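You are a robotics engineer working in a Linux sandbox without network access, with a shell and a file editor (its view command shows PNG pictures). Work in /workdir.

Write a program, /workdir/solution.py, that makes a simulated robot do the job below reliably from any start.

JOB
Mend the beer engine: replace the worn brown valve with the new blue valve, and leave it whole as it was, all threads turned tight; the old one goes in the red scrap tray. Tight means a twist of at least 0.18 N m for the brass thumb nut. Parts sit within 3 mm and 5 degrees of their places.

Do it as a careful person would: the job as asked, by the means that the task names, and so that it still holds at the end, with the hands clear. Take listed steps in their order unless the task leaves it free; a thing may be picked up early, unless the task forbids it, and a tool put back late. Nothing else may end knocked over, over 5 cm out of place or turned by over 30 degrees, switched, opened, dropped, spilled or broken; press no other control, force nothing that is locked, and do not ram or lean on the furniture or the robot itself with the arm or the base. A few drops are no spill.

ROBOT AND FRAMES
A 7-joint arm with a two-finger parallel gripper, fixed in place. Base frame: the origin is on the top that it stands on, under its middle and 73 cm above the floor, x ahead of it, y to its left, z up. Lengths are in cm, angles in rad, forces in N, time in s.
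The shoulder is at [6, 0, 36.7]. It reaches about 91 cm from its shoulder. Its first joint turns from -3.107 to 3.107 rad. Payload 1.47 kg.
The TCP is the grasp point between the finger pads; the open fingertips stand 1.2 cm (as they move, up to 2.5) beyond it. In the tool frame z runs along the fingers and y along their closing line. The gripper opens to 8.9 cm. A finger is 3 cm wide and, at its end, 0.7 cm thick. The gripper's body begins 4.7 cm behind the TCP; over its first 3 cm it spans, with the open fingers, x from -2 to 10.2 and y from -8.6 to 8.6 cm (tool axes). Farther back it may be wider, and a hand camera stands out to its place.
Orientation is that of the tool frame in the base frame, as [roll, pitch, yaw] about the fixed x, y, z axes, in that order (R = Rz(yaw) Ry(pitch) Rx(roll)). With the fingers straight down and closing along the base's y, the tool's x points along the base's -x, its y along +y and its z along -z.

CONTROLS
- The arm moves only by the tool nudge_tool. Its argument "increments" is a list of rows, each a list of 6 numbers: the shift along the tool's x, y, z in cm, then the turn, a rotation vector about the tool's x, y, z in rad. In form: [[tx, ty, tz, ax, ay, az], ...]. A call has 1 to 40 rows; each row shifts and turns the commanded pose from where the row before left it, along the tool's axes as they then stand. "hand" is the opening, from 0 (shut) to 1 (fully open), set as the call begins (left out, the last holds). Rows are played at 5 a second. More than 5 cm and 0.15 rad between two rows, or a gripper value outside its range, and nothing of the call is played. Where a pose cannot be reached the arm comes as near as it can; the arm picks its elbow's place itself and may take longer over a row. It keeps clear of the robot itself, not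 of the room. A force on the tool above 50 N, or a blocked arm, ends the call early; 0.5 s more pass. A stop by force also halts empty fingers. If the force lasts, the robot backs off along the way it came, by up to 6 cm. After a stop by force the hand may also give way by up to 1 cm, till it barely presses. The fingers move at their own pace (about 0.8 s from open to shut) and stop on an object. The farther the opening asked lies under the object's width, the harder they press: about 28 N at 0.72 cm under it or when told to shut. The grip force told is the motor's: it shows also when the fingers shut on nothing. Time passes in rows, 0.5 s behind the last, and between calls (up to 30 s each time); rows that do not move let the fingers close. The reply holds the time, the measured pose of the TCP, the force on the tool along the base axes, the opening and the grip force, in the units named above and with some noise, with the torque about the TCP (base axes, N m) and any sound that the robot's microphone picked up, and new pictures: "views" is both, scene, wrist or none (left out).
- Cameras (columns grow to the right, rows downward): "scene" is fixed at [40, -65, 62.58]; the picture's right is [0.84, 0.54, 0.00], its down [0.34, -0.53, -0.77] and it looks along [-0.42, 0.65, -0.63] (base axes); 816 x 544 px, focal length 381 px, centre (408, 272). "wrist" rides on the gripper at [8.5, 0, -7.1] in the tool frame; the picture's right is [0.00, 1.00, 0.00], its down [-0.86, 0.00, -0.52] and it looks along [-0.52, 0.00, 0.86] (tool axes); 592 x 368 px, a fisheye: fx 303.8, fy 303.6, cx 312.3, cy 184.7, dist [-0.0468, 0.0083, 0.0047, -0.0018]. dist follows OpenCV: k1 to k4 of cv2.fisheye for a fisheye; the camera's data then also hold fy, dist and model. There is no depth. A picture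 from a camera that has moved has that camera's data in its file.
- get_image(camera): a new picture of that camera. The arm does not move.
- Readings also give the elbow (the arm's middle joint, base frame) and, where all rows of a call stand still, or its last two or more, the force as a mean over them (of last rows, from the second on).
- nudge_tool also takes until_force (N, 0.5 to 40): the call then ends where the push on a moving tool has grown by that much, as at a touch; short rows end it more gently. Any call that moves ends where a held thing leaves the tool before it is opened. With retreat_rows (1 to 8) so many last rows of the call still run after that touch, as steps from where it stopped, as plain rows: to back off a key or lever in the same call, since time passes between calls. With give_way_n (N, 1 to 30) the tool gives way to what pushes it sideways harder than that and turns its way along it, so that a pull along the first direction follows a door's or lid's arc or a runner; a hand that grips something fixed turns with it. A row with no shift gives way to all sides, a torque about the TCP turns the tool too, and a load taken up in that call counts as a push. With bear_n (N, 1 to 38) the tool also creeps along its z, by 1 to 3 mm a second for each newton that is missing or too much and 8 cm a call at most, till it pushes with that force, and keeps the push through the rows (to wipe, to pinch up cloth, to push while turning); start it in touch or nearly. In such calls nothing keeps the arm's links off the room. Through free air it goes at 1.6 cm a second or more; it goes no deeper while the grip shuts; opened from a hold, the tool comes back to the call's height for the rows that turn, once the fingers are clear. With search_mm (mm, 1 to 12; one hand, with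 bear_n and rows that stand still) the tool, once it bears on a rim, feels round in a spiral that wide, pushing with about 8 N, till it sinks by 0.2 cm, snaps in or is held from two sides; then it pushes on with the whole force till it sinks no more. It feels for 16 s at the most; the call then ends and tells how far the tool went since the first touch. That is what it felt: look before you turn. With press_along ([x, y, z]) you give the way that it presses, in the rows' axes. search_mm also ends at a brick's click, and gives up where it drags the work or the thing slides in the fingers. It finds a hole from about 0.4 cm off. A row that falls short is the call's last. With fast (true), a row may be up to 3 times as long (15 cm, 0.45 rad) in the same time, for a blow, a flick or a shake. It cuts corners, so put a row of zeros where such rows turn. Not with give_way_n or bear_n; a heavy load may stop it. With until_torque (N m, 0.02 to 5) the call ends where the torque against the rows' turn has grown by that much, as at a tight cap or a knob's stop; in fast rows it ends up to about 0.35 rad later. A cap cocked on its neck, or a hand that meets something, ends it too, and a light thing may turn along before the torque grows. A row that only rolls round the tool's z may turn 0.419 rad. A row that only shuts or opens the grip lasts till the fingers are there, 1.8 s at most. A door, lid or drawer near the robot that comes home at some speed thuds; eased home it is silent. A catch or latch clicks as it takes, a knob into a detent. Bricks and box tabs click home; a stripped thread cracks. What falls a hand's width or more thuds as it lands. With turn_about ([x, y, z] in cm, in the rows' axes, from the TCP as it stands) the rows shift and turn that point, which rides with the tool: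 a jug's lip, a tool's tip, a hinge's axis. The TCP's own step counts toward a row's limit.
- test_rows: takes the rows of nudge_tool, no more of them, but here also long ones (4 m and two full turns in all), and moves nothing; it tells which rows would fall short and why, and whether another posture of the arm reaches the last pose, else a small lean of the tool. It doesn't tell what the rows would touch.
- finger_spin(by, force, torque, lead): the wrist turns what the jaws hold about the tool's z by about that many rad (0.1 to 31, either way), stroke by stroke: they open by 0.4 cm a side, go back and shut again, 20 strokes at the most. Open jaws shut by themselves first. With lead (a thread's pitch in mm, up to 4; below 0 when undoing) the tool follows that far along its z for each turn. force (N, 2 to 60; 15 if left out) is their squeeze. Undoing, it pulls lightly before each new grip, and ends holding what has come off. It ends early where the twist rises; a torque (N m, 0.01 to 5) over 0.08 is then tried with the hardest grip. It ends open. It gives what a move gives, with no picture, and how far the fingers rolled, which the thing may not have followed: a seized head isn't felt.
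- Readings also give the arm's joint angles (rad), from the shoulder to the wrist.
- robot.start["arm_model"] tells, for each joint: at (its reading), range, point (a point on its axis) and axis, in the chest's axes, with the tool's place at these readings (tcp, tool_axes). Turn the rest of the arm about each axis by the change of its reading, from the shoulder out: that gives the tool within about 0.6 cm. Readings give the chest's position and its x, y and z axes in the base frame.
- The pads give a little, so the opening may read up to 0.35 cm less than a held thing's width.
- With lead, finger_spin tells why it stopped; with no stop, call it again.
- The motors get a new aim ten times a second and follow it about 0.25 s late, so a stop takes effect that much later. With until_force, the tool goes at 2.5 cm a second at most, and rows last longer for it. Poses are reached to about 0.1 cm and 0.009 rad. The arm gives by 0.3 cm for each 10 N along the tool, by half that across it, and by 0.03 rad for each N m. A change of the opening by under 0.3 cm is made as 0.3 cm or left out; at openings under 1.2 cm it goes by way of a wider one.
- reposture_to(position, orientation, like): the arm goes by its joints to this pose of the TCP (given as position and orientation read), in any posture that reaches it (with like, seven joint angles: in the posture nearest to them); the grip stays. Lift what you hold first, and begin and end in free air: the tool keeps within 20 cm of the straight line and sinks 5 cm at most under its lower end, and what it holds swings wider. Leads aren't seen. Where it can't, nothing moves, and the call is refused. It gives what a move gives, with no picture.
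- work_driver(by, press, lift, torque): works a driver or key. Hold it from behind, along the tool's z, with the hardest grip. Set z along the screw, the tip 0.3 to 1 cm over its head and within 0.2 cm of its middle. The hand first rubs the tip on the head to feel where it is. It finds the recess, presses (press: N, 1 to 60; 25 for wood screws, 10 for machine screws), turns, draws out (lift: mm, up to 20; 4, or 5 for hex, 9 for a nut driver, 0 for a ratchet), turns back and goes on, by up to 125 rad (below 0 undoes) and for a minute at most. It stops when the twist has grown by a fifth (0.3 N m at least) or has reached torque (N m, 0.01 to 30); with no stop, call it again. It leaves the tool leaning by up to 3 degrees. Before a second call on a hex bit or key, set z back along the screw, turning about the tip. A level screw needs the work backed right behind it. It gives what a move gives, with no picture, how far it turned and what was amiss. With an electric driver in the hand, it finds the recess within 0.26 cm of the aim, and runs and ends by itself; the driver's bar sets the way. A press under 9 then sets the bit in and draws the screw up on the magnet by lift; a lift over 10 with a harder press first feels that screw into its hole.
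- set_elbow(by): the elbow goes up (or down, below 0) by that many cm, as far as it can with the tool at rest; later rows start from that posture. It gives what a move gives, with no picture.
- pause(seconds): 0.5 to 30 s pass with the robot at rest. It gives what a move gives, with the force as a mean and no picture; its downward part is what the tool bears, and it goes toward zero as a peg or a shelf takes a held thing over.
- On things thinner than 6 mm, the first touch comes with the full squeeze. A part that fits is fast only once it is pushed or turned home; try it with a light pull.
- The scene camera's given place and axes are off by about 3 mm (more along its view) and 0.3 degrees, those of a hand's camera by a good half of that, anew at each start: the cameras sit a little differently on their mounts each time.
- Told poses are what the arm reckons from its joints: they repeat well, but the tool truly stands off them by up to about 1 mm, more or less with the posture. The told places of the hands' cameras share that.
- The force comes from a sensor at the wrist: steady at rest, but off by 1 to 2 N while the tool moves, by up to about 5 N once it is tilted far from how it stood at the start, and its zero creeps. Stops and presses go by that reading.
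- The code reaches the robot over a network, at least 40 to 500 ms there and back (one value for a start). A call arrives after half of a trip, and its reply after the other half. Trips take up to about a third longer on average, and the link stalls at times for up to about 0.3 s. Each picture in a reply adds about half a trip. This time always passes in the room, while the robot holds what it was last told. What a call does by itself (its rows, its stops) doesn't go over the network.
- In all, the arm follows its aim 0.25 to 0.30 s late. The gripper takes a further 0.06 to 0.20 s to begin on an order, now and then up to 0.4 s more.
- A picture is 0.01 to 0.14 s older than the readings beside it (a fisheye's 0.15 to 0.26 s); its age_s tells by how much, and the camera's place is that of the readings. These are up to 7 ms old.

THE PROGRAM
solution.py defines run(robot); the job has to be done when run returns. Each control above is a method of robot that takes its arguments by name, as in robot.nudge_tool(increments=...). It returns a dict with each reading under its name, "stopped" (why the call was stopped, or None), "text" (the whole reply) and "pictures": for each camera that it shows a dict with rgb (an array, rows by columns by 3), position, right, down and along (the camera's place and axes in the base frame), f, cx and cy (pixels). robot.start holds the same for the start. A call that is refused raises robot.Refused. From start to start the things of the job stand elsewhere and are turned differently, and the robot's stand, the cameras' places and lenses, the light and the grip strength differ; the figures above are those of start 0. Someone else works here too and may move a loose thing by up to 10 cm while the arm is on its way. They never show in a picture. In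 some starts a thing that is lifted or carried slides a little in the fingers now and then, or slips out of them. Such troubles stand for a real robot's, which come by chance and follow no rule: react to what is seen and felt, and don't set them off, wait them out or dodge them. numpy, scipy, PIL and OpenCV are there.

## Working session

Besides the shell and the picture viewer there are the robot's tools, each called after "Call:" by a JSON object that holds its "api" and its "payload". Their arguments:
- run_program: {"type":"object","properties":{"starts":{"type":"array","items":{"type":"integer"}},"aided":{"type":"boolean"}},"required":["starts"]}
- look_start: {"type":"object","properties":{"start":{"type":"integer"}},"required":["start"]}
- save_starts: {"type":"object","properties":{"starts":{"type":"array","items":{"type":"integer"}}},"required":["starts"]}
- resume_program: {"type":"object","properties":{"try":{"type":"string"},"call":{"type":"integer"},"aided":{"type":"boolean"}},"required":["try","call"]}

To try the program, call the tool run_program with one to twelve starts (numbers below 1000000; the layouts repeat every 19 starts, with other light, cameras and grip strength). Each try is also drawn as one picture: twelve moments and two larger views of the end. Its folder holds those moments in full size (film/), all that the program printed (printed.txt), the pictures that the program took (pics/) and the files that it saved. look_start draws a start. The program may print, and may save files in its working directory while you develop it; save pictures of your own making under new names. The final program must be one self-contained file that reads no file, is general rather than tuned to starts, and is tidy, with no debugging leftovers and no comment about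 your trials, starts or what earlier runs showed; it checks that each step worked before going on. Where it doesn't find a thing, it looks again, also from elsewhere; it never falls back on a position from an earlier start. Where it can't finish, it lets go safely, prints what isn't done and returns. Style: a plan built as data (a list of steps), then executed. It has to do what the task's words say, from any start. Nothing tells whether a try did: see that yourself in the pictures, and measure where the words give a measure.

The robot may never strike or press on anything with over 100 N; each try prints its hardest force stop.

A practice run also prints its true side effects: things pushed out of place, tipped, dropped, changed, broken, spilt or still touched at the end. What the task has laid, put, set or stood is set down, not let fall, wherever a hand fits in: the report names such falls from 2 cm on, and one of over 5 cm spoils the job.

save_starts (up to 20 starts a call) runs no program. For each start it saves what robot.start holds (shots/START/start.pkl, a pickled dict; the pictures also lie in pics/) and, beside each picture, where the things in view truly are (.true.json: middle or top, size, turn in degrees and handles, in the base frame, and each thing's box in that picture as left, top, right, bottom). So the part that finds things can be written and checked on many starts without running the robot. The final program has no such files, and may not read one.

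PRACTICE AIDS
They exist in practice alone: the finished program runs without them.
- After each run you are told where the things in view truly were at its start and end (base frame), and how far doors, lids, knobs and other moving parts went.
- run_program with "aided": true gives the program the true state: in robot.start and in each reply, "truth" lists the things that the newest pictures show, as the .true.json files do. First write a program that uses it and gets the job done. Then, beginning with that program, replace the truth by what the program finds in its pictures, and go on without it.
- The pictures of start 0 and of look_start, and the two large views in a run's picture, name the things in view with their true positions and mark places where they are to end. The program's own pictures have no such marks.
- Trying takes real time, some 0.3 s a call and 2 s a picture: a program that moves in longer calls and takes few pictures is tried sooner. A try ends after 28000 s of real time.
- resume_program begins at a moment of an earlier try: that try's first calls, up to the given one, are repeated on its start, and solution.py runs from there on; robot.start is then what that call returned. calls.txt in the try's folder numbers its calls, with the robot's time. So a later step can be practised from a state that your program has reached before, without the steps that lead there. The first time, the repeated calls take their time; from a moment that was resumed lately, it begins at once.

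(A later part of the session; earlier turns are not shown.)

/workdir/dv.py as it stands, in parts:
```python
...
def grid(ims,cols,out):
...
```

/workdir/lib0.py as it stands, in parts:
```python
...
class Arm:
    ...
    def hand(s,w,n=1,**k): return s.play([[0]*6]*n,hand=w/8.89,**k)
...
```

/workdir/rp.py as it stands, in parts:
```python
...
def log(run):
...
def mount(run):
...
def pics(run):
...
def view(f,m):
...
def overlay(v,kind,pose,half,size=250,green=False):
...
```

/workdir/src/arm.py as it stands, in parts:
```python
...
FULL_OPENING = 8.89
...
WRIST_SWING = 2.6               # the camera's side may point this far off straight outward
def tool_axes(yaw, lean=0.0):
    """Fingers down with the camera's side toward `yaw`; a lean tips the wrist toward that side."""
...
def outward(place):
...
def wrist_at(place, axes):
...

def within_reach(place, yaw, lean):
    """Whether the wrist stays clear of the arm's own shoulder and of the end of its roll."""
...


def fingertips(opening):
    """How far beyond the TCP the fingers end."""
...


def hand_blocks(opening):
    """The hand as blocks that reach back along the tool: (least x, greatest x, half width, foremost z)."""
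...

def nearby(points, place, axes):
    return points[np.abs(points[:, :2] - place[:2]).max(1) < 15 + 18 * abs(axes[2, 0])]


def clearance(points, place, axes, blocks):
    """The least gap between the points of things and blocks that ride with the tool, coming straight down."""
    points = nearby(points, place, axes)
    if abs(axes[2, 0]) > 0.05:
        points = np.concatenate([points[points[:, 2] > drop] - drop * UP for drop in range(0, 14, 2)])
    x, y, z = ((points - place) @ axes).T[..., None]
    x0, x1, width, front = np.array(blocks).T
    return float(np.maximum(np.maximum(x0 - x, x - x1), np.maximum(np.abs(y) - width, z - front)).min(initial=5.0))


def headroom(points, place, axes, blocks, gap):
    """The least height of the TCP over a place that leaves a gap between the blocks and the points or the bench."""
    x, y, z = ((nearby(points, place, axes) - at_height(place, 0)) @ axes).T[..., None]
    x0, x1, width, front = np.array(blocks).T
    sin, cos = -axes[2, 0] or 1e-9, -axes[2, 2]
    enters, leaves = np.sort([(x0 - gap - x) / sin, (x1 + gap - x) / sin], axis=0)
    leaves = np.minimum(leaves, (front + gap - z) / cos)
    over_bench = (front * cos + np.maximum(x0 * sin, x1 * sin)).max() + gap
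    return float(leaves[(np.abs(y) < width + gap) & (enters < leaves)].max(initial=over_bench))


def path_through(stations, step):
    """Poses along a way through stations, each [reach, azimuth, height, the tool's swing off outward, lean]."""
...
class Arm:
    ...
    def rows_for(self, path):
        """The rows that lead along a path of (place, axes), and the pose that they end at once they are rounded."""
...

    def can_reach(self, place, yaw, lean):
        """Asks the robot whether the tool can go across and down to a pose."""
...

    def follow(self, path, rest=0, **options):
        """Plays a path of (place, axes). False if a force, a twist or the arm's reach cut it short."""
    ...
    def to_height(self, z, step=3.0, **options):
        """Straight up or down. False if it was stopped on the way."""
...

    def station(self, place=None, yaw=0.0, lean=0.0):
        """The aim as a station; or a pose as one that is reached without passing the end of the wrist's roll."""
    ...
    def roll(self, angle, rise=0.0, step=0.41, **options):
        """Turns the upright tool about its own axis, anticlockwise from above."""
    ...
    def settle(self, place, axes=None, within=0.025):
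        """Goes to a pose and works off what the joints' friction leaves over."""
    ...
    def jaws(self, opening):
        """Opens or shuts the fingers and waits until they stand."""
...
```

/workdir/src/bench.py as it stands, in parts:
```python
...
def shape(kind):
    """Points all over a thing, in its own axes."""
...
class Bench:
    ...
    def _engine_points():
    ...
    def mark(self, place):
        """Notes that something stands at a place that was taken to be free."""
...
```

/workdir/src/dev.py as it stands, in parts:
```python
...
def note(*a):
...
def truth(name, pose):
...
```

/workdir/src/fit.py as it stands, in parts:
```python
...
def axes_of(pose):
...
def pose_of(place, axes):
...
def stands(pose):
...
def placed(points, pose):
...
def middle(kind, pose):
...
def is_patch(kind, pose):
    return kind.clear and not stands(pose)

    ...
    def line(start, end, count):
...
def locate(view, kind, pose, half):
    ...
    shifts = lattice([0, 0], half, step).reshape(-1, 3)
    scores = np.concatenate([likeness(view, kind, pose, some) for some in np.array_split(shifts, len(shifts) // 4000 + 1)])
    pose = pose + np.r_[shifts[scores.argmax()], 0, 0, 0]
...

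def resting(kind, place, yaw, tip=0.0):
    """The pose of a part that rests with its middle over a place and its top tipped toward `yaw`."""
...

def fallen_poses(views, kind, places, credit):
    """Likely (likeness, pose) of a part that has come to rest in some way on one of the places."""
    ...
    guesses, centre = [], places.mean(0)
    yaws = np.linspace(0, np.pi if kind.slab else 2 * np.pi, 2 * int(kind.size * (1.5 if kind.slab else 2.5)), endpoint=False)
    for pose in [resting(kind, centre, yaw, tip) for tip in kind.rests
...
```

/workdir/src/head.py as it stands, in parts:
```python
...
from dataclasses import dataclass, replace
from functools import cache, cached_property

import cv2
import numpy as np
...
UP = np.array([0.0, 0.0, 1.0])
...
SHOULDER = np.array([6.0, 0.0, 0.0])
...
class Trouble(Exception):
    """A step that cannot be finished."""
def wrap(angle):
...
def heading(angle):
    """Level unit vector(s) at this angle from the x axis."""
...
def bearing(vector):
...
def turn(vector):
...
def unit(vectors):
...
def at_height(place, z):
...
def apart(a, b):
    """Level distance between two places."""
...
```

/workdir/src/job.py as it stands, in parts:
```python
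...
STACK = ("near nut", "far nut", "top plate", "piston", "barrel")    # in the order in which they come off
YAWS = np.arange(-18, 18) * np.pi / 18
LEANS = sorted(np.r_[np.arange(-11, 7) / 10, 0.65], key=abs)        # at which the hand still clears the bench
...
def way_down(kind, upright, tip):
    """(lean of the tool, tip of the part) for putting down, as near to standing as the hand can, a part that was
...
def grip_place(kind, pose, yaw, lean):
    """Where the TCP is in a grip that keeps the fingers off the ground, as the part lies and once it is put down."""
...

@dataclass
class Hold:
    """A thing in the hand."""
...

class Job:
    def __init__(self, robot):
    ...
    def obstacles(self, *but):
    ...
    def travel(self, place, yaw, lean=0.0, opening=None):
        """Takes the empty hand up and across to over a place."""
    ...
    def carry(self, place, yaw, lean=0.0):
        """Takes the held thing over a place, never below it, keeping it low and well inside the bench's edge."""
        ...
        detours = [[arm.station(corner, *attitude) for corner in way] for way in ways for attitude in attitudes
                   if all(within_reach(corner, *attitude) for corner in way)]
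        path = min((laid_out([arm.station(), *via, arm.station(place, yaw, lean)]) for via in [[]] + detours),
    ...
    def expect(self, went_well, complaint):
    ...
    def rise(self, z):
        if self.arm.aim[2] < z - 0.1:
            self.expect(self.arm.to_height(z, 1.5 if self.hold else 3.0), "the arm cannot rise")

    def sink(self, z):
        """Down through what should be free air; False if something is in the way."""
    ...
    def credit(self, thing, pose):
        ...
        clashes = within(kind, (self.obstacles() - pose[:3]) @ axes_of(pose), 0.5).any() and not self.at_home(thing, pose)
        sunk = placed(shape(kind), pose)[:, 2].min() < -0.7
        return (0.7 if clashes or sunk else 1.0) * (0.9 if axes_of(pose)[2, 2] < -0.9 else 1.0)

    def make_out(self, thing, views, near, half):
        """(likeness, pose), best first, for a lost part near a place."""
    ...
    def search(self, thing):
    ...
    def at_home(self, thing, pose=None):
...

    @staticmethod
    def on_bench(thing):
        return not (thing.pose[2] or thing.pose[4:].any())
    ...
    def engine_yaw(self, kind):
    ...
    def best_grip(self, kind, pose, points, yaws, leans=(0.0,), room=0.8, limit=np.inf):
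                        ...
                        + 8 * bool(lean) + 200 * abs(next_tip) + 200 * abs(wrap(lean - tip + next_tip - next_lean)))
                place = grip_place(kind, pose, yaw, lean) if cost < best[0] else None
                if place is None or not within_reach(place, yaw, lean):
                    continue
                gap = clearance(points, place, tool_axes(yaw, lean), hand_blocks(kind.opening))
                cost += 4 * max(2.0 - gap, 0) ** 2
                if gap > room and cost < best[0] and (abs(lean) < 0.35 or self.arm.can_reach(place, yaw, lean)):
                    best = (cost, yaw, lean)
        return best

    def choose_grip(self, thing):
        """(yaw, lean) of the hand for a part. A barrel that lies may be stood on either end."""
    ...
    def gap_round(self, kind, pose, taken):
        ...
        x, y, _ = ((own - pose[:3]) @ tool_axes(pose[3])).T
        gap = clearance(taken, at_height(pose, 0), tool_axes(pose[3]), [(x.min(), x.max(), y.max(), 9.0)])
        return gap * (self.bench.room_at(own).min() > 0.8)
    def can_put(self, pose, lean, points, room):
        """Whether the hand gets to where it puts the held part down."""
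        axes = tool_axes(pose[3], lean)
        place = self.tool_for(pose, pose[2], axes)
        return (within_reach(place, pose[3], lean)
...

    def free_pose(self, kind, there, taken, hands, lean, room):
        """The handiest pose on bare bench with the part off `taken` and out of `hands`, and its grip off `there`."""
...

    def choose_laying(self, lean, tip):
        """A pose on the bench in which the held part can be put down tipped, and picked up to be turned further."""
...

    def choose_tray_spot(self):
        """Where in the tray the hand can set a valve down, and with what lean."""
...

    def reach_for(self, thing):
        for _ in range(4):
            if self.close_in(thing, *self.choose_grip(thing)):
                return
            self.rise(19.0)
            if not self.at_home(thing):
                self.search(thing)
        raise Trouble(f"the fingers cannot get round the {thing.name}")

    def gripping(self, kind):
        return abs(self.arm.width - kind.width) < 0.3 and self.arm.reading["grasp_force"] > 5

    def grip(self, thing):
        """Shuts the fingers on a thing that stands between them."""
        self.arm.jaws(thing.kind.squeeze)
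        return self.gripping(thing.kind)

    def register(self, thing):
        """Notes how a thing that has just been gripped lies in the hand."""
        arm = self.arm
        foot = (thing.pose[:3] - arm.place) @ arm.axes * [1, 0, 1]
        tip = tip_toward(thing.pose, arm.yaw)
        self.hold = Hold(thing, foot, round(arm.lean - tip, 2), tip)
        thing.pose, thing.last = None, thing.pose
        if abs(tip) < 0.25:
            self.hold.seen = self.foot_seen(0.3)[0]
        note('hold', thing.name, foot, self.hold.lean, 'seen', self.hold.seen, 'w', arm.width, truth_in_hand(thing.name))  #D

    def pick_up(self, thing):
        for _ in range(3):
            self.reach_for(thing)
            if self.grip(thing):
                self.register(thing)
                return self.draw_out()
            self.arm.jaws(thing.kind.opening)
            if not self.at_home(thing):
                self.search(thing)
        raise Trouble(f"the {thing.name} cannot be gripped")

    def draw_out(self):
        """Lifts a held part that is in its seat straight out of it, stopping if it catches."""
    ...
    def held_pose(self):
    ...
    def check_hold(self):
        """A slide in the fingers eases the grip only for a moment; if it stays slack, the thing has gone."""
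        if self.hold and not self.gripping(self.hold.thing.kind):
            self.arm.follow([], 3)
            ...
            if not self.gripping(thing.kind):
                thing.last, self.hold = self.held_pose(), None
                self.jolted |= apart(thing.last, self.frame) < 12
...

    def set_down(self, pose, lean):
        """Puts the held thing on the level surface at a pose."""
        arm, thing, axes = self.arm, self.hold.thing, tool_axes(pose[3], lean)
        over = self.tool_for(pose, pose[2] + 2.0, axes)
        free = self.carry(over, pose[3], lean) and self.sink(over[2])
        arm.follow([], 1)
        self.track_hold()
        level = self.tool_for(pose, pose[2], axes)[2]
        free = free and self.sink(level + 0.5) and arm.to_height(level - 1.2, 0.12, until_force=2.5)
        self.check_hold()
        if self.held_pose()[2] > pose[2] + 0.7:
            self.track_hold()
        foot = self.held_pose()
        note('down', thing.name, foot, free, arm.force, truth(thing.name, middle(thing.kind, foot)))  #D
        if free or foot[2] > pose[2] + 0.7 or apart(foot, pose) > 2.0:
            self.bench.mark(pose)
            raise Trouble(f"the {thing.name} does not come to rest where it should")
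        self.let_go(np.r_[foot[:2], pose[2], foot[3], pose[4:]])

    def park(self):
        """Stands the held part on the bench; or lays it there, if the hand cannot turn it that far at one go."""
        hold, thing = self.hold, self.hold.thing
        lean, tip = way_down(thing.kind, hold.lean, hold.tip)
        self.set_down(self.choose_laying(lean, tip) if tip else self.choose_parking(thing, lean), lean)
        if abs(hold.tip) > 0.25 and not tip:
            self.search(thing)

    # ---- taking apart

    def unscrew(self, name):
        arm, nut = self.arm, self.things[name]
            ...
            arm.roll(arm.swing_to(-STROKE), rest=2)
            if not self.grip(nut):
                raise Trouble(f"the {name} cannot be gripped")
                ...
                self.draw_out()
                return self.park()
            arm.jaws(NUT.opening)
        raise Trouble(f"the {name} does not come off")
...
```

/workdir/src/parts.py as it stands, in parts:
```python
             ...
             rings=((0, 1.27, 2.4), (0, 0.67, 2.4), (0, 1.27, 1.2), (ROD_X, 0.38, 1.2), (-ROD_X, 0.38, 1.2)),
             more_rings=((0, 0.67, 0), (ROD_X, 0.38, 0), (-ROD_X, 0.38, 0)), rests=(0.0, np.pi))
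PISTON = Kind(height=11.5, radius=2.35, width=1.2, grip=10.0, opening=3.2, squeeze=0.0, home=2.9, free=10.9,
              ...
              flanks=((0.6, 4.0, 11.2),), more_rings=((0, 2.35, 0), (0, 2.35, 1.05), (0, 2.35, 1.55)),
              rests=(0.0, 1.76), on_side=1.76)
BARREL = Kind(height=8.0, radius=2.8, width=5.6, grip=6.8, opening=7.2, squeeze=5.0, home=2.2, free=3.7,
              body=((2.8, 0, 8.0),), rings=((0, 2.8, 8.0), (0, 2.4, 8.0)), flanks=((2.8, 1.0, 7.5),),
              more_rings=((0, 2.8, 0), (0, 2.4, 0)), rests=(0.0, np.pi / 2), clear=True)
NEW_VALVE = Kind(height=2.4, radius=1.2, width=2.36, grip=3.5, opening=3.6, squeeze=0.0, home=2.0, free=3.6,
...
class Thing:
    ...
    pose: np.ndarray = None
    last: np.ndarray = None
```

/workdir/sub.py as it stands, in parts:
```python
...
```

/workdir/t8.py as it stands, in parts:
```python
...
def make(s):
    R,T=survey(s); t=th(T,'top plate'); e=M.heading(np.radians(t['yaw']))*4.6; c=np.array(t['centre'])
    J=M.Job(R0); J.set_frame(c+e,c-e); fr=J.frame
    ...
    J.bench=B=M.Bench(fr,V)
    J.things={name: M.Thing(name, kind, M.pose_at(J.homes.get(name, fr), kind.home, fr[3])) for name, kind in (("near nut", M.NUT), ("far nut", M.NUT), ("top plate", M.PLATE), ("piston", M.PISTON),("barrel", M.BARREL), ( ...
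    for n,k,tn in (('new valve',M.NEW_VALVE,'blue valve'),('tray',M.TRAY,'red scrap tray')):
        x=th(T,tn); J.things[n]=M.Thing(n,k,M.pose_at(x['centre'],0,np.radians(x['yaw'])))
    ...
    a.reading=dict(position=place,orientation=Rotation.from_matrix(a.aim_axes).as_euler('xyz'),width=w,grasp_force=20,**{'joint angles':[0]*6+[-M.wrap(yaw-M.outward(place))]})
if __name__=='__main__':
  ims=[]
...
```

```bash
cd /workdir && cp -r src tmp/src_031 && python3 - <<'E'
from sub import *
# ---- arm
between('arm','def within_reach','def fingertips','''def within_reach(place, axes):
    """Whether the wrist stays clear of the arm's own shoulder and of the end of its roll."""
    wrist = wrist_at(place, axes)
    return 23.0 < apart(wrist, SHOULDER) < 66.0 and abs(wrap(bearing(axes[:, 0]) - outward(wrist))) < WRIST_SWING


''')
between('arm','def nearby','def headroom','''def nearby(points, place, axes):
    return points[np.abs(points[:, :2] - place[:2]).max(1) < 15 + 18 * np.hypot(*axes[2, :2])]


def gap_to(points, blocks):
    """The least gap between points in the tool's axes and blocks that ride with it."""
    (x, y, z), (x0, x1, width, front) = points.T[..., None], np.array(blocks).T
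    return float(np.maximum(np.maximum(x0 - x, x - x1), np.maximum(np.abs(y) - width, z - front)).min(initial=5.0))


def clearance(points, place, axes, blocks):
    """The least gap between the points of things and the blocks as the tool comes straight down to a pose."""
    points = nearby(points, place, axes)
    if abs(axes[2, 0]) > 0.05:
        points = np.concatenate([points[points[:, 2] > drop] - drop * UP for drop in range(0, 14, 2)])
    return gap_to((points - place) @ axes, blocks)


def hang(axes, blocks):
    """How far the blocks reach down below the TCP."""
    x0, x1, width, front = np.array(blocks).T
    down = -axes[2]
    return float((np.maximum(x0 * down[0], x1 * down[0]) + width * abs(down[1]) + front * down[2]).max())


''')
sub('arm','''    over_bench = (front * cos + np.maximum(x0 * sin, x1 * sin)).max() + gap
''','')
sub('arm','max(initial=over_bench)','max(initial=hang(axes, blocks) + gap)')
between('arm','    def can_reach','    def follow','''    def can_reach(self, over, place, axes):
        """Asks the robot whether the tool can go across to over a pose, and down to it."""
        path = path_through([self.station(), self.station(over, bearing(axes[:, 0]))], 5.0)[::-3][::-1]
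        rows = self.rows_for(path + [(over, axes), (place, axes)])[0]
        return "every row is in reach" in self.robot.test_rows(increments=rows)["text"]

''')
sub('arm','''    def station(self, place=None''','''    def level(self):
        """Takes out a sideways tilt, so that the jaws close level."""
        return abs(self.aim_axes[2, 1]) < 0.04 or self.line(self.aim, tool_axes(self.yaw, self.lean))

    def station(self, place=None''')
# ---- fit
between('fit','def resting(','def fallen_poses','''def resting(kind, place, axes):
    """The pose of a part that rests on a place with its middle over it."""
    pose = pose_of(np.zeros(3), axes)
    pose[:3] = place - at_height(middle(kind, pose), placed(shape(kind), pose)[:, 2].min())
    return pose


def attitudes(kind):
    """The axes of a part in all the ways in which it can come to rest."""
    for tip in kind.rests:
        count = int(kind.size * (3 if kind.slab else 5 * np.sin(tip))) + 1
        for yaw in np.linspace(0, np.pi if kind.slab else 2 * np.pi, count, endpoint=False):
            yield turn(yaw * UP) @ turn([0, tip, 0])


''')
between('fit','    yaws = np.linspace(0, np.pi if kind.slab else 2 * np.pi, 2 * int','        scores = np.conc','''    for pose in (resting(kind, centre, axes) for axes in attitudes(kind)):
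''')
sub('parts','rests=(0.0, 1.76)','rests=(0.0, 0.25, 1.76)')
sub('parts','rests=(0.0, np.pi / 2), clear','rests=(0.0, 0.3, np.pi / 2), clear')
# ---- job
between('job','@dataclass\nclass Hold','class Job','''def grip_lines(kind):
    """The lines along which jaws can shut on a part, in its own axes: (middle, direction, width, spare depth)."""
    for radius, low, high in kind.body:
        count = int((high - low) / 2) + 1
        for z in low + (np.arange(count) + 0.5) * (high - low) / count:
            yield from ((z * UP, way, 2 * radius, 0.6) for way in heading(YAWS))
        if high < FULL_OPENING:
            yield from ((high / 2 * UP, way, high, radius - 0.3) for way in (UP, -UP))
    if kind.slab:
        _, y, z = kind.slab
        yield from ((np.array([x, 0, z / 2]), np.array([0, side, 0]), 2 * y, 0.9) for x in (-3, 0, 3) for side in (1, -1))


def any_grips(kind, pose, points):
    """(cost, place, axes, the kind with that grip's widths) for grips from any slant, coming in along the tool."""
    own = placed(shape(kind), pose)
    points = points[np.linalg.norm(points - middle(kind, pose), axis=1) < 28]
    for centre, way, width, depth in grip_lines(kind):
        centre, y = placed(centre, pose), axes_of(pose) @ way
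        z = unit(y[2] * y - UP)
        taken = replace(kind, width=width, opening=min(width + 1.3, FULL_OPENING),
                        squeeze=max(width - kind.width + kind.squeeze, 0))
        blocks = hand_blocks(taken.opening)
        for lean, back in product(np.arange(-7, 8) / 10, np.arange(0, depth + 0.01, 0.3)):
            axes = np.column_stack([np.cross(y, z), y, z]) @ turn([0, lean, 0])
            place = centre - (back + fingertips(width) - 1.0) * axes[:, 2]
            if axes[2, 2] > -0.75 or place[2] - hang(axes, blocks) < own[:, 2].min() + 0.1 or not within_reach(place, axes):
                continue
            local = (own - place) @ axes
            if gap_to(local[(np.abs(local[:, 1]) > width / 2 + 0.15) | (local[:, 2] < -3.8)], blocks) > 0.2:
                gap = gap_to((points - place) @ axes, blocks)
                cost = (0.6 * np.arccos(-axes[2, 2] - 1e-9) + 0.3 * back / depth + 0.04 * apart(centre, middle(kind, pose))
                        - min(gap, 1.2) - 2 * min(gap, 0) - (taken.opening - width))
                if gap > -0.5:
                    yield cost, place, axes, taken


@dataclass
class Hold:
    """A thing in the hand."""
    thing: Thing
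    kind: Kind                  # with the widths of this grip
    foot: np.ndarray            # in the tool's axes
    axes: np.ndarray            # in the tool's axes
    lean: float                 # of the tool when the thing is upright, or when it lies as it lay if `tip` is None
    tip: float = None           # of the thing as it was picked up
    seen: np.ndarray = None     # where the picture put the foot when it was last known
    balked: bool = False        # whether it has met something on being put down

    @property
    def block(self):
        """The block that it fills, with a margin beyond it for sliding."""
        x, y, z = (shape(self.kind) @ self.axes.T + self.foot).T
        return x.min(), x.max(), np.abs(y).max(), z.max() + 1.0

    def yaw_for(self, pose):
        return bearing(axes_of(pose) @ self.axes[0])


''')
sub('head','from functools import cache, cached_property\n','from functools import cache, cached_property\nfrom itertools import product\n')
sub('job','within_reach(corner, *attitude) for','within_reach(corner, tool_axes(*attitude)) for')
sub('job','''"the arm cannot rise")
''','''"the arm cannot rise")
        self.expect(self.arm.level(), "the hand cannot be set level")
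''')
between('job','        sunk = placed(shape(kind), pose)','    def make_out','''        sunk = np.clip(-0.2 - placed(shape(kind), pose)[:, 2].min(), 0, 0.4)
        return (0.7 if clashes else 1.0 - 0.75 * sunk) * (0.9 if axes_of(pose)[2, 2] < -0.9 else 1.0)

''')
sub('job','''                place = grip_place(kind, pose, yaw, lean) if cost < best[0] else None
                if place is None or not within_reach(place, yaw, lean):
                    continue
                gap = clearance(points, place, tool_axes(yaw, lean), hand_blocks(kind.opening))
                cost += 4 * max(2.0 - gap, 0) ** 2
                if gap > room and cost < best[0] and (abs(lean) < 0.35 or self.arm.can_reach(place, yaw, lean)):
                    best = (cost, yaw, lean)
        return best
''','''                if cost >= best[0]:
                    continue
                place, axes, blocks = self.hand_at(kind, pose, yaw, lean)
                gap = clearance(points, place, axes, blocks) if within_reach(place, axes) else 0.0
                cost += 4 * max(2.0 - gap, 0) ** 2
                if gap > room and cost < best[0] and (abs(lean) < 0.35 or self.arm.can_reach(place + 8 * UP, place, axes)):
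                    best = (cost, yaw, lean)
        return best
''')
between('job','    def choose_grip(self','    @staticmethod\n    def hand_at','''    def usual_grip(self, kind, pose, points, room, limit=np.inf):
        """Like `best_grip`, of all those with level jaws from which the part can be stood up."""
        axis = axes_of(pose)[:, 2]
        if kind.slab:
            yaws = pose[3] + np.array([0, np.pi])
        else:
            yaws = self.frame[3] + YAWS if abs(axis[2]) > 0.97 else bearing(axis) + np.array([0, np.pi])
        return self.best_grip(kind, pose, points, yaws, LEANS, room, limit)

    def choose_grip(self, thing):
        """(yaw, lean) of the hand for a part, or None if there is no room. A barrel may be stood on either end."""
        kind, poses = thing.kind, [thing.pose]
        if self.at_home(thing):
            return self.engine_yaw(kind), 0.0
        if is_patch(kind, thing.pose):
            poses.append(pose_of(placed(kind.height * UP, thing.pose), axes_of(thing.pose) * [1, -1, -1]))
        grips = [self.usual_grip(kind, pose, self.obstacles(thing), 0.3) for pose in poses]
        cost, yaw, lean = min(grips)
        note('grip', thing.name, cost, wrap(yaw - outward(thing.pose)), lean)  #D
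        thing.pose = poses[grips.index(min(grips))]
        return (yaw, lean) if cost < np.inf else None

    def choose_any_grip(self, thing):
        """(run-up, place, axes, kind) of the best grip in reach that is unlike those that have failed."""
        shunned = list(thing.failed)
        for _, place, axes, kind in sorted(any_grips(thing.kind, thing.pose, self.obstacles(thing)), key=lambda grip: grip[0]):
            if any(np.linalg.norm(place - other) < 1.5 and np.abs(axes - others).max() < 0.2 for other, others in shunned):
                continue
            run_up = place + axes[:, 2] * max(18 - place[2], 5) / axes[2, 2]
            if self.arm.can_reach(run_up, place, axes):
                note('any', thing.name, _, 'w', kind.width, 'down', axes[2], self.bench.local(place), len(shunned))  #D
                return run_up, place, axes, kind
            shunned.append((place, axes))
            if len(shunned) > 40:
                break
        raise Trouble(f"there is no room to grip the {thing.name}")

''')
sub('parts','''    last: np.ndarray = None
''','''    last: np.ndarray = None
    failed: tuple = ()          # grips that did not get hold of it: (place, axes)
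''')
sub('job','[(x.min(), x.max(), y.max(), 9.0)]','[(x.min(), x.max(), np.abs(y).max(), 9.0)]')
between('job','        axes = tool_axes(pose[3], lean)\n        place = self.tool_for','    def free_pose','''        axes = tool_axes(self.hold.yaw_for(pose), lean)
        place = self.tool_for(pose, pose[2], axes)
        return (within_reach(place, axes) and clearance(points, place, axes, hand_blocks(self.hold.kind.opening)) > room
                and (abs(lean) < 0.35 or self.arm.can_reach(place + 8 * UP, place, axes)))

''')
between('job','    def choose_laying','    def choose_tray_spot','''    def choose_laying(self, lean):
        """A pose on the bench for the held part with the tool at a lean, from which a usual grip gets on with it."""
        kind, points = self.hold.thing.kind, self.obstacles()
        places = self.handy_places(kind, points, (34, 54))[::4]
        for room, (_, place), yaw in product((1.0, 0.5), places, self.frame[3] + np.array(sorted(YAWS[::3], key=abs))):
            pose = resting(kind, place, tool_axes(yaw, lean) @ self.hold.axes)
            limit = 200 * max(np.hypot(*pose[4:]), 1.0)
            if (self.gap_round(kind, pose, points) > 1.5 * room and self.can_put(pose, lean, points, room)
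                    and self.usual_grip(kind, pose, points, room, limit)[0] < limit):
                note('lay', self.bench.local(pose[:3]), pose[3:], room)  #D
                return pose
        raise Trouble(f"there is no room on the bench to turn the {self.hold.thing.name} over")

''')
between('job','    def reach_for(self','    def register','''    def reach_for(self, thing):
        for attempt in range(6):
            grip = self.choose_grip(thing)
            if grip is None or (attempt == 3 and not self.at_home(thing)):
                self.pull_clear(thing)
            elif self.close_in(thing, *grip):
                return
            self.rise(19.0)
            if not self.at_home(thing):
                self.search(thing)
        raise Trouble(f"the fingers cannot get round the {thing.name}")

    def pull_clear(self, thing):
        """Takes a part that is hemmed in from whatever slant is open, and lays it down where there is room."""
        arm = self.arm
        run_up, place, axes, kind = self.choose_any_grip(thing)
        self.travel(run_up, bearing(axes[:, 0]), opening=kind.opening)
        near = place - 4 * axes[:, 2]
        there = (arm.line(run_up, axes) and arm.line(near, axes, 1.0, until_force=6) and arm.settle(near, axes, 0.05)
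                 and arm.line(place, axes, 0.3, until_force=6))
        if not (there and self.grip(kind)):
            note('missed', there, arm.width, arm.place - place, truth(thing.name, middle(kind, thing.pose)))  #D
            thing.failed += ((place, axes),)
            arm.jaws(kind.opening)
            arm.line(run_up, axes, 1.5)
            return
        self.hold = Hold(thing, kind, (thing.pose[:3] - arm.place) @ arm.axes, arm.axes.T @ axes_of(thing.pose), arm.lean)
        thing.pose, thing.last = None, thing.pose
        blocks, level = hand_blocks(arm.width) + [self.hold.block], tool_axes(arm.yaw, arm.lean)
        out = next((point for point in np.linspace(place, run_up, 12)[1:]
                    if headroom(self.obstacles(), point, level, blocks, 0.5) < point[2]), run_up)
        self.expect(arm.line(out, axes, 0.5, until_force=10), f"the {thing.name} is caught")
        self.rise(out[2])
        self.set_down(self.choose_laying(self.hold.lean), self.hold.lean)

    def gripping(self, kind):
        return abs(self.arm.width - kind.width) < 0.3 and self.arm.reading["grasp_force"] > 5

    def grip(self, kind):
        """Shuts the fingers on a thing that is between them."""
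        self.arm.jaws(kind.squeeze)
        return self.gripping(kind)

''')
sub('job','''        self.hold = Hold(thing, foot, round(arm.lean - tip, 2), tip)
''','''        upright = round(arm.lean - tip, 2)
        self.hold = Hold(thing, thing.kind, foot, tool_axes(0.0, upright).T, upright, tip)
''')
sub('job','            if self.grip(thing):','            if self.grip(thing.kind):')
s=open('src/job.py').read().replace('self.grip(nut)','self.grip(NUT)'); open('src/job.py','w').write(s)
between('job','        if self.hold and not self.gripping(self.hold.thing.kind):','                thing.last, self.hold = self.held','''        if self.hold and not self.gripping(self.hold.kind):
            self.arm.follow([], 3)
            thing = self.hold.thing
            if not self.gripping(self.hold.kind):
''')
sub('job','''        self.arm.jaws(thing.kind.opening)
        self.hold, thing.pose = None, pose''','''        self.arm.jaws(self.hold.kind.opening)
        self.hold, thing.pose = None, pose''')
between('job','    def set_down(self','    # ---- taking apart','''    def set_down(self, pose, lean):
        """Puts the held thing on the level surface at a pose. If it meets that too soon twice, it sits askew."""
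        arm, hold, yaw = self.arm, self.hold, self.hold.yaw_for(pose)
        thing, axes = hold.thing, tool_axes(yaw, lean)
        over = self.tool_for(pose, pose[2] + 2.0, axes)
        free = self.carry(over, yaw, lean) and self.sink(over[2])
        arm.follow([], 1)
        self.track_hold()
        level = self.tool_for(pose, pose[2], axes)[2]
        free = free and self.sink(level + 0.5) and arm.to_height(level - 1.2, 0.12, until_force=2.5)
        self.check_hold()
        if self.held_pose()[2] > pose[2] + 0.7:
            self.track_hold()
        foot = self.held_pose()
        note('down', thing.name, foot, free, arm.force, truth(thing.name, middle(thing.kind, foot)))  #D
        if free or foot[2] > pose[2] + (3.0 if hold.balked else 0.7) or apart(foot, pose) > 2.0:
            hold.balked = True
            self.bench.mark(pose)
            raise Trouble(f"the {thing.name} does not come to rest where it should")
        self.let_go(np.r_[foot[:2], pose[2], foot[3], pose[4:]])
        if hold.balked or hold.tip is None or abs(hold.tip) > 0.15:
            self.search(thing)

    def park(self):
        """Stands the held part on the bench; or lays it there, if the hand cannot turn it that far at one go."""
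        hold = self.hold
        lean, tip = (hold.lean, None) if hold.tip is None else way_down(hold.kind, hold.lean, hold.tip)
        self.set_down(self.choose_parking(hold.thing, lean) if tip == 0 else self.choose_laying(lean), lean)

''')
sub('job','''        self.set_down(self.choose_laying(self.hold.lean), self.hold.lean)
''','''        self.park()
''')
sub('job','''                self.pull_clear(thing)
            elif self.close_in(thing, *grip):
                return
            self.rise(19.0)
            if not self.at_home(thing):
                self.search(thing)
''','''                self.pull_clear(thing)
            elif self.close_in(thing, *grip):
                return
            else:
                self.rise(19.0)
                if not self.at_home(thing):
                    self.search(thing)
''')
sub('job','''            arm.line(run_up, axes, 1.5)
            return
''','''            arm.line(run_up, axes, 1.5)
            return self.search(thing)
''')
E
grep -n "within_reach\|can_reach\|resting(" src/*.py | cut -c1-150; python3 build.py
```

```text
src/arm.py:24:def within_reach(place, axes):
src/arm.py:117:    def can_reach(self, over, place, axes):
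src/fit.py:179:def resting(kind, place, axes):
src/fit.py:200:    for pose in (resting(kind, centre, axes) for axes in attitudes(kind)):
src/job.py:69:            if axes[2, 2] > -0.75 or place[2] - hang(axes, blocks) < own[:, 2].min() + 0.1 or not within_reach(place, axes):
src/job.py:148:                   if all(within_reach(corner, tool_axes(*attitude)) for corner in way)]
src/job.py:367:                gap = clearance(points, place, axes, blocks) if within_reach(place, axes) else 0.0
src/job.py:369:                if gap > room and cost < best[0] and (abs(lean) < 0.35 or self.arm.can_reach(place + 8 * UP, place, axes)):
src/job.py:402:            if self.arm.can_reach(run_up, place, axes):
src/job.py:469:        return (within_reach(place, axes) and clearance(points, place, axes, hand_blocks(self.hold.kind.opening)) > room
src/job.py:470:                and (abs(lean) < 0.35 or self.arm.can_reach(place + 8 * UP, place, axes)))
src/job.py:495:            pose = resting(kind, place, tool_axes(yaw, lean) @ self.hold.axes)
1948 lines
```

```bash
cd /workdir && python3 - <<'E'
from sub import *
between('fit','        count = int(kind.size * (3 if','            yield turn(yaw','''        lying = np.sin(tip) > 0.1
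        count = int(5 * kind.size * (np.sin(tip) if lying else 0.6 * bool(kind.slab))) + 1
        for yaw in np.linspace(0, 2 * np.pi if lying else np.pi, count, endpoint=False):
''')
sub('parts','rests=(0.0, np.pi))','rests=(0.0, np.pi / 2, np.pi))')
E
cat > t17.py <<'E'
from t8 import *
from scipy.spatial import KDTree
rng=np.random.default_rng(int(sys.argv[1]))
def tip(yaw,t): return M.turn(yaw*M.UP)@M.turn([0,t,0])
res={}
for s in map(int,sys.argv[2:]):
    J,V=make(s); B=J.bench; fr=J.frame; side,_,ly,sl=B.leaflet; put(J,M.at_height(fr,25),fr[3],0,8)
    for name,t,gone in (('near nut',np.pi,()),('near nut',np.pi/2,()),('top plate',0,M.STACK[:2]),('piston',1.76,M.STACK[:3]),('barrel',np.pi/2,M.STACK[:4]),('new valve',np.pi/2,M.STACK)):
        keep={n:x.pose for n,x in J.things.items()}
        for n in gone: J.things[n].pose=None
        th=J.things[name]; k=th.kind; pts=J.obstacles(th); out=[]
        while len(out)<6:
            x=rng.uniform(-12,16); y=side*rng.uniform(6,abs(ly+sl*x))
            pose=M.resting(k,M.placed(np.array([x,y,0]),fr),tip(rng.uniform(0,6.3),t)); own=M.placed(M.shape(k),pose); L=B.local(own)
            over=(side*(L[:,1]-ly-sl*L[:,0])-L[:,2]*0.5).max()
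            if over<0 and rng.random()<0.5: pose[:3]+=-side*over*M.axes_of(fr)[:,1]; own=M.placed(M.shape(k),pose); L=B.local(own)
            elif over>0: continue
            if ((np.abs(L[:,0])<10)&(np.abs(L[:,1])<6)&(L[:,2]<0.6)).any() or KDTree(pts[:len(B._engine_points())]).query(own)[0].min()<0.4 or M.apart(pose,M.SHOULDER)<21: continue
            th.pose=pose; t0=time.time()
            if J.choose_grip(th): r='u'
            else:
                G=sorted(M.any_grips(k,pose,pts),key=lambda g:g[0])
                if G:
                    _,p,ax,kk=G[0]; g=M.gap_to((pts-p)@ax,M.hand_blocks(kk.opening)); r='%.1f/w%.1f'%(g,kk.width)
                else: r='NONE(%.0f,%.0f|%.0f)'%(x,y,ly)
            out.append(r)
        print(s,name,'%.1f'%t,*out,'%.1fs'%(time.time()-t0),flush=True)
        for n,x in J.things.items(): x.pose=keep[n]
E
(python3 t17.py 0 1 3 6 9 > tmp/o1 2>&1 & python3 t17.py 1 10 11 13 4 > tmp/o2 2>&1; wait; cat tmp/o1 tmp/o2)
```

```text
Still running in the background as job /tmp/bash_jobs.1000/b228a46b56d5 (pid 8321).
```

```bash
cd /workdir && cat tmp/o1 tmp/o2; ps aux | grep t17 | head
```

```text
1 near nut 3.1 0.0/w2.8 u NONE(-4,9|13) u 0.0/w2.8 u 0.5s
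1 near nut 1.6 -0.4/w1.5 NONE(-6,6|13) 0.0/w2.8 -0.4/w2.8 u u 0.0s
1 top plate 0.0 u u 1.5/w2.5 u 1.3/w2.5 1.7/w2.5 0.2s
1 piston 1.8 1.4/w2.6 0.8/w2.6 1.0/w2.6 1.3/w4.7 1.1/w4.7 1.4/w2.6 0.5s
1 barrel 1.6 0.0/w5.6 1.0/w8.0 0.8/w8.0 u 1.3/w8.0 1.3/w8.0 0.6s
1 new valve 1.6 -0.3/w2.4 u -0.5/w2.4 0.6/w2.4 0.0/w2.4 -0.1/w2.4 0.2s
3 near nut 3.1 u u u u u -0.2/w2.8 0.8s
3 near nut 1.6 -0.1/w1.5 -0.2/w1.5 NONE(-3,-9|-13) -0.1/w1.5 -0.1/w1.5 -0.4/w1.5 0.2s
3 top plate 0.0 0.9/w2.5 1.0/w2.5 1.5/w2.5 1.2/w2.5 1.2/w2.5 1.2/w2.5 0.2s
3 piston 1.8 u 1.4/w2.6 u u 1.2/w2.6 2.2/w2.6 0.5s
3 barrel 1.6 1.5/w8.0 1.0/w8.0 0.2/w5.6 u 1.5/w8.0 1.1/w8.0 0.5s
3 new valve 1.6 u 0.3/w2.4 0.6/w2.4 0.8/w2.4 0.9/w2.4 u 0.0s
6 near nut 3.1 -0.4/w2.8 -0.1/w2.8 0.1/w2.8 -0.4/w2.8 -0.2/w2.8 -0.1/w2.8 0.5s
6 near nut 1.6 -0.1/w2.8 -0.5/w1.5 -0.2/w2.8 NONE(1,8|10) u NONE(4,7|10) 0.2s
10 near nut 3.1 u u u u u u 0.1s
10 near nut 1.6 0.1/w1.5 u u u u u 0.0s
10 top plate 0.0 u u u u u u 0.0s
10 piston 1.8 u u 0.8/w4.7 1.2/w4.7 u u 0.0s
10 barrel 1.6 1.2/w8.0 u u u u 1.3/w8.0 0.6s
10 new valve 1.6 -0.3/w2.4 u u u 0.0/w2.4 u 0.0s
11 near nut 3.1 -0.1/w2.8 u NONE(-7,12|14) u u -0.5/w2.8 0.7s
11 near nut 1.6 -0.3/w2.8 NONE(-9,9|14) -0.4/w2.8 0.0/w1.5 -0.2/w1.5 NONE(-11,7|14) 0.1s
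11 top plate 0.0 0.9/w2.5 1.0/w2.5 NONE(-9,11|14) 0.8/w5.6 1.2/w2.5 0.5/w2.5 0.2s
11 piston 1.8 0.9/w2.6 1.0/w2.6 1.3/w2.6 1.1/w2.6 -0.0/w4.7 1.4/w2.6 0.5s
11 barrel 1.6 1.2/w5.6 u 1.0/w5.6 NONE(-10,7|14) 1.0/w8.0 0.5/w5.6 0.5s
11 new valve 1.6 u NONE(-5,12|14) u u -0.4/w2.4 -0.3/w2.4 0.1s
13 near nut 3.1 NONE(-2,9|13) u -0.3/w2.8 u u -0.2/w2.8 0.9s
13 near nut 1.6 -0.4/w1.5 NONE(2,11|13) NONE(-4,10|13) NONE(3,11|13) -0.4/w1.5 u 0.0s
13 top plate 0.0 0.2/w2.5 0.5/w2.5 0.8/w2.5 1.0/w2.5 NONE(1,8|13) 0.3/w2.5 0.2s
13 piston 1.8 u u 1.3/w2.6 u 0.2/w4.7 0.7/w4.7 0.6s
13 barrel 1.6 0.6/w5.6 u 1.2/w8.0 1.0/w8.0 0.9/w8.0 u 0.0s
13 new valve 1.6 0.1/w2.4 0.3/w2.4 0.6/w2.4 -0.1/w2.4 0.4/w2.4 u 0.0s
4 near nut 3.1 u u u u u u 0.4s
4 near nut 1.6 -0.2/w1.5 -0.3/w2.8 -0.2/w1.5 -0.1/w1.5 -0.2/w2.8 u 0.0s
4 top plate 0.0 1.2/w2.5 u u 1.2/w2.5 1.4/w2.5 1.4/w2.5 0.2s
4 piston 1.8 u 1.3/w1.2 1.1/w4.7 1.3/w1.2 u 0.3/w2.6 0.5s
4 barrel 1.6 1.4/w5.6 u u u u u 0.0s
4 new valve 1.6 u -0.3/w2.4 -0.1/w2.4 -0.3/w2.4 0.0/w2.4 u 0.0s
agent     8349  0.0  0.0   4320  2688 ?        S    05:43   0:00 grep t17
```

```bash
cd /workdir && pkill -f t17.py; python3 - <<'E'
s=open('t17.py').read()
s=s.replace("r='%.1f/w%.1f'%(g,kk.width)","b=np.argmin([M.gap_to((pts-p)@ax,[q]) for q in M.hand_blocks(kk.opening)]); w=np.argmin([M.gap_to(((pts-p)@ax)[i:i+1],M.hand_blocks(kk.opening)) for i in range(len(pts))]); r='%.1f/b%d@y%.0fz%.1f'%(g,b,B.local(pts[w])[1],pts[w][2])")
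s=s.replace("        th=J.things[name];","        if name in M.STACK[2:]:\n            for n,x in J.things.items(): x.pose=keep[n]\n            continue\n        th=J.things[name];")
open('t18.py','w').write(s)
E
timeout 500 python3 t18.py 0 1 6 13 4
```

```text
1 near nut 3.1 0.0/b0@y13z0.3 u NONE(-4,9|13) u 0.0/b0@y13z0.3 u 0.4s
1 near nut 1.6 -0.4/b4@y18z11.7 NONE(-6,6|13) 0.0/b2@y3z11.4 -0.4/b0@y13z1.9 u u 0.0s
1 new valve 1.6 -0.0/b0@y14z1.9 0.1/b4@y16z10.0 u u -0.4/b0@y15z1.9 0.8/b0@y5z0.6 0.2s
6 near nut 3.1 -0.0/b0@y12z0.3 -0.1/b0@y8z0.3 -0.2/b0@y6z0.6 -0.2/b0@y6z0.6 NONE(-2,6|10) -0.0/b0@y6z0.6 0.8s
6 near nut 1.6 NONE(2,7|10) NONE(-8,9|10) NONE(-12,10|10) NONE(-3,7|10) NONE(4,8|10) NONE(2,9|10) 0.2s
6 new valve 1.6 0.6/b0@y12z0.3 -0.3/b0@y9z1.9 0.5/b0@y8z0.3 0.2/b0@y12z1.9 -0.4/b6@y16z13.3 -0.2/b0@y10z1.9 0.2s
13 near nut 3.1 u u u 0.1/b0@y13z0.3 NONE(-2,9|13) 0.3/b6@y-0z11.4 0.9s
13 near nut 1.6 0.5/b2@y16z6.8 NONE(2,11|13) -0.0/b0@y13z1.9 NONE(4,7|13) NONE(1,9|13) -0.3/b2@y16z6.8 0.3s
13 new valve 1.6 1.1/b0@y13z0.3 0.5/b0@y6z0.6 0.1/b0@y13z1.9 0.6/b0@y6z0.6 0.0/b2@y16z6.8 -0.4/b0@y13z1.9 0.2s
4 near nut 3.1 u u u u u u 0.1s
4 near nut 1.6 u u u u 0.0/b0@y17z1.9 1.0/b0@y16z0.3 0.3s
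4 new valve 1.6 u -0.3/b0@y17z1.9 0.5/b0@y17z1.9 u -0.0/b0@y17z1.9 u 0.0s
```

```bash
cd /workdir && python3 - <<'E'
from sub import *
sub('job','for lean, back in product(np.arange(-7, 8) / 10, np.arange(0, depth + 0.01, 0.3)):','for lean, back, aside in product(np.arange(-7, 8) / 10, np.arange(0, depth + 0.01, 0.3), (0, -0.7, 0.7)):')
sub('job','place = centre - (back + fingertips(width) - 1.0) * axes[:, 2]','place = centre + axes @ [aside, 0, 1.0 - back - fingertips(width)]')
between('job','                cost = (0.6 * np.arccos(-axes[2, 2]','                if gap > -0.5','''                slant, lever = np.arccos(min(-axes[2, 2], 1)), apart(centre, middle(kind, pose))
                cost = (0.6 * slant + 0.3 * back / depth + 0.3 * abs(aside) + 0.04 * lever
                        - min(gap, 1.2) - 2 * min(gap, 0) - (taken.opening - width))
''')
E
timeout 500 python3 t18.py 0 1 6 13 | cut -c1-150
cat > t19.py <<'E'
from rp import *
import t8,t10,sys,time
def case(run,n,name,tc,half=1.5,k=3):
    s=int(run.split('start')[1]); P=pics(run); m=mount(run); J,_=t8.make(s%19); g=t8.M
    V=[view(P[i],m) for i in P if i<=n][-k:]
    for x in g.STACK[:g.STACK.index(name)] if name in g.STACK else g.STACK: J.things[x].pose=None
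    th=J.things[name]; th.pose=None; tc=np.array(tc); t0=time.time()
    F=J.make_out(th,V,tc+[.3,-.2,0],half); kd=th.kind
    def d(f): return '%.2f e%.1f t%3.0f z%.1f'%(f[0],np.linalg.norm(g.middle(kd,f[1])-tc),t10.tilt(f[1]),f[1][2])
    other=[f for f in F if g.axes_of(f[1])[:,2]@g.axes_of(F[0][1])[:,2]<0.97]
    print(run,name,d(F[0]),'| alt',d(other[0]) if other else '-','%.0fs'%(time.time()-t0))
    return J,V,F
if __name__=='__main__':
    L=[l.split() for l in open('/workdir/runs/031_start1/log.txt') if 'guess barrel' in l or 'checked' in l]
    n=int([l for l in L if l[2]=='guess'][0][0]); print([' '.join(l[:5]) for l in L][2:8])
    case('031_start1',n,'barrel',[15.8,34.1,4.7],14)
    case('031_start5',249,'piston',[41.3,7.1,6.6],14); case('031_start5',260,'piston',[41.3,7.1,6.6])
    case('031_start13',734,'near nut',[16.9,37.2,.8]); case('031_start12',191,'far nut',[14.6,-17.7,.8])
E
python3 t19.py
```

```text
1 near nut 3.1 0.0/b0@y13z0.3 u NONE(-4,9|13) u 0.0/b0@y13z0.3 u 0.4s
1 near nut 1.6 -0.2/b6@y3z11.4 NONE(-6,6|13) 0.0/b2@y3z11.4 -0.3/b6@y1z11.4 u u 0.0s
1 new valve 1.6 0.6/b6@y18z11.7 0.1/b4@y16z10.0 u u -0.1/b0@y15z1.9 0.8/b0@y5z0.6 0.5s
6 near nut 3.1 -0.0/b0@y12z0.3 -0.1/b0@y8z0.3 0.5/b0@y6z0.6 -0.1/b0@y9z1.9 NONE(-2,6|10) -0.0/b0@y6z0.6 1.2s
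6 near nut 1.6 NONE(2,7|10) NONE(-8,9|10) -0.2/b4@y3z11.4 -0.4/b6@y3z11.4 NONE(4,8|10) NONE(2,9|10) 0.5s
6 new valve 1.6 0.6/b0@y12z0.3 0.1/b1@y9z3.5 0.8/b4@y12z10.0 0.2/b0@y12z1.9 -0.2/b0@y6z0.6 0.2/b0@y10z1.9 0.5s
13 near nut 3.1 u u u 0.3/b6@y0z11.4 NONE(-2,9|13) 0.3/b6@y-0z11.4 1.3s
13 near nut 1.6 0.5/b2@y16z6.8 -0.5/b0@y13z1.9 -0.0/b0@y13z1.9 -0.4/b4@y3z11.4 NONE(1,9|13) 0.2/b6@y18z11.7 0.6s
13 new valve 1.6 1.1/b0@y13z0.3 0.5/b0@y6z0.6 0.6/b0@y13z1.9 0.6/b0@y6z0.6 0.0/b2@y16z6.8 0.1/b1@y14z3.5 0.5s
['468 757s guess barrel 0.44', '478 775s checked 0.38 [15.99', '478 775s guess barrel 0.35', '488 796s checked 0.34 [15.73', '502 821s guess barrel 0.43', '512 855s checked 0.34 [14.98']
031_start1 barrel 0.47 e16.9 t 23 z1.1 | alt 0.45 e1.7 t 15 z1.4 3s
031_start5 piston 0.75 e1.0 t 15 z1.1 | alt 0.50 e0.6 t  3 z1.3 7s
031_start5 piston 0.81 e1.0 t 15 z1.1 | alt 0.49 e1.1 t 14 z1.2 2s
031_start13 near nut 0.71 e0.2 t179 z1.5 | alt 0.63 e0.6 t  0 z-0.5 1s
031_start12 far nut 0.70 e0.4 t179 z1.4 | alt 0.64 e0.1 t 33 z0.2 1s
```

```bash
cd /workdir && cat > t20.py <<'E'
from t19 import *
ims=[]
for n in (478,512):
    J,V,F=case('031_start1',n,'barrel',[15.8,34.1,4.7]); print(F[0][1])
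    for g in (0,1): ims+=[overlay(v,M.BARREL,F[0][1],8,220,g) for v in V]
grid(ims,6,'/workdir/tmp/a.png')
E
python3 t20.py
```

```text
031_start1 barrel 0.48 e1.7 t 17 z0.9 | alt 0.47 e0.1 t 21 z0.9 1s
[16.24 36.68  0.9  -2.09  0.24 -0.18]
031_start1 barrel 0.43 e1.8 t 16 z0.8 | alt 0.36 e1.1 t 19 z0.7 1s
[15.86 36.79  0.83 -2.09  0.25 -0.13]
```

View /workdir/tmp/a.png

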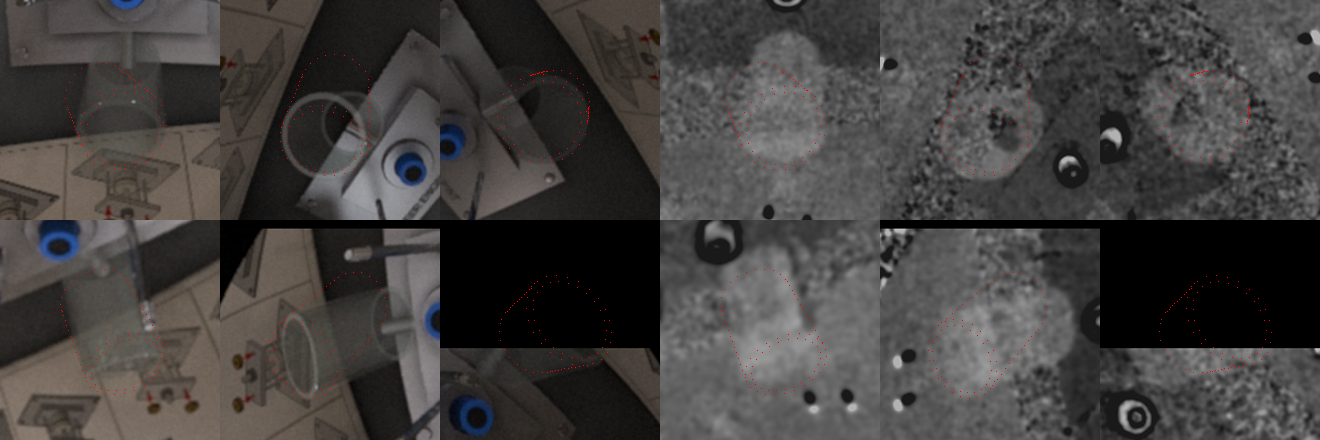

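```bash
cd /workdir && python3 - <<'E'
from sub import *
sub('fit','return kind.clear and not stands(pose)','return kind.clear and abs(axes_of(pose)[2, 2]) < 0.75')
E
python3 t20.py; python3 t14.py; python3 t10.py barrel
```

```text
031_start1 barrel 0.50 e0.1 t 21 z1.0 | alt 0.47 e1.4 t 15 z1.2 1s
[16.79 33.08  1.    2.09 -0.28 -0.25]
031_start1 barrel 0.44 e1.4 t 18 z0.8 | alt 0.39 e1.1 t  9 z1.4 1s
[16.28 36.55  0.77 -2.09  0.27 -0.16]
0.57 e0.2 t 93 ['0.52 e1.8 t 16', '0.48 e2.1 t 16'] 5.683233976364136
0.70 e0.1 t 88 ['0.64 e1.7 t 16', '0.63 e2.3 t 19'] 36.19897699356079
0.67 e0.2 t 93 ['0.55 e2.0 t 18', '0.53 e1.8 t 19'] 1.5203826427459717
21 barrel    t  0 z 4.0 d 1.1 | 0.77 e0.1 t  0 | wrong 0.41 e1.7 t 89 | 6s | near 0.81 e0.0 t  0 alt 0.42 e1.3 t 88 2s
22 barrel    t 90 z 2.8 d 7.5 | 0.57 e2.2 t  7 | wrong 0.57 e2.2 t  7 | 6s | near 0.56 e0.1 t 90 alt 0.56 e0.1 t 90 1s
23 barrel    t  0 z 4.0 d 0.6 | 0.75 e0.1 t  1 | wrong 0.48 e1.8 t 16 | 4s | near 0.22 e2.8 t 92 alt 0.22 e2.7 t 88 2s
24 barrel    t  0 z 4.0 d 1.1 | 0.55 e0.1 t  1 | wrong 0.43 e3.9 t 19 | 6s | near 0.50 e0.4 t  1 alt 0.36 e1.8 t 89 2s
26 barrel    t 90 z 2.8 d 5.1 | 0.80 e0.2 t 90 | wrong 0.69 e2.4 t 15 | 6s | near 0.79 e0.1 t 91 alt 0.79 e0.1 t 89 1s
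29 barrel    t 78 z 3.5 d 3.0 | 0.57 e2.4 t 20 | wrong 0.57 e2.4 t 20 | 5s | near 0.75 e0.3 t 93 alt 0.54 e0.2 t 79 1s
30 barrel    t 11 z 5.4 d 2.6 | 0.51 e1.6 t 16 | wrong 0.51 e1.6 t 16 | 6s | near 0.57 e1.5 t 16 alt 0.42 e1.5 t 91 2s
31 barrel    t 90 z 2.8 d26.9 | 0.32 e29.2 t 14 | wrong 0.32 e29.2 t 14 | 6s
```

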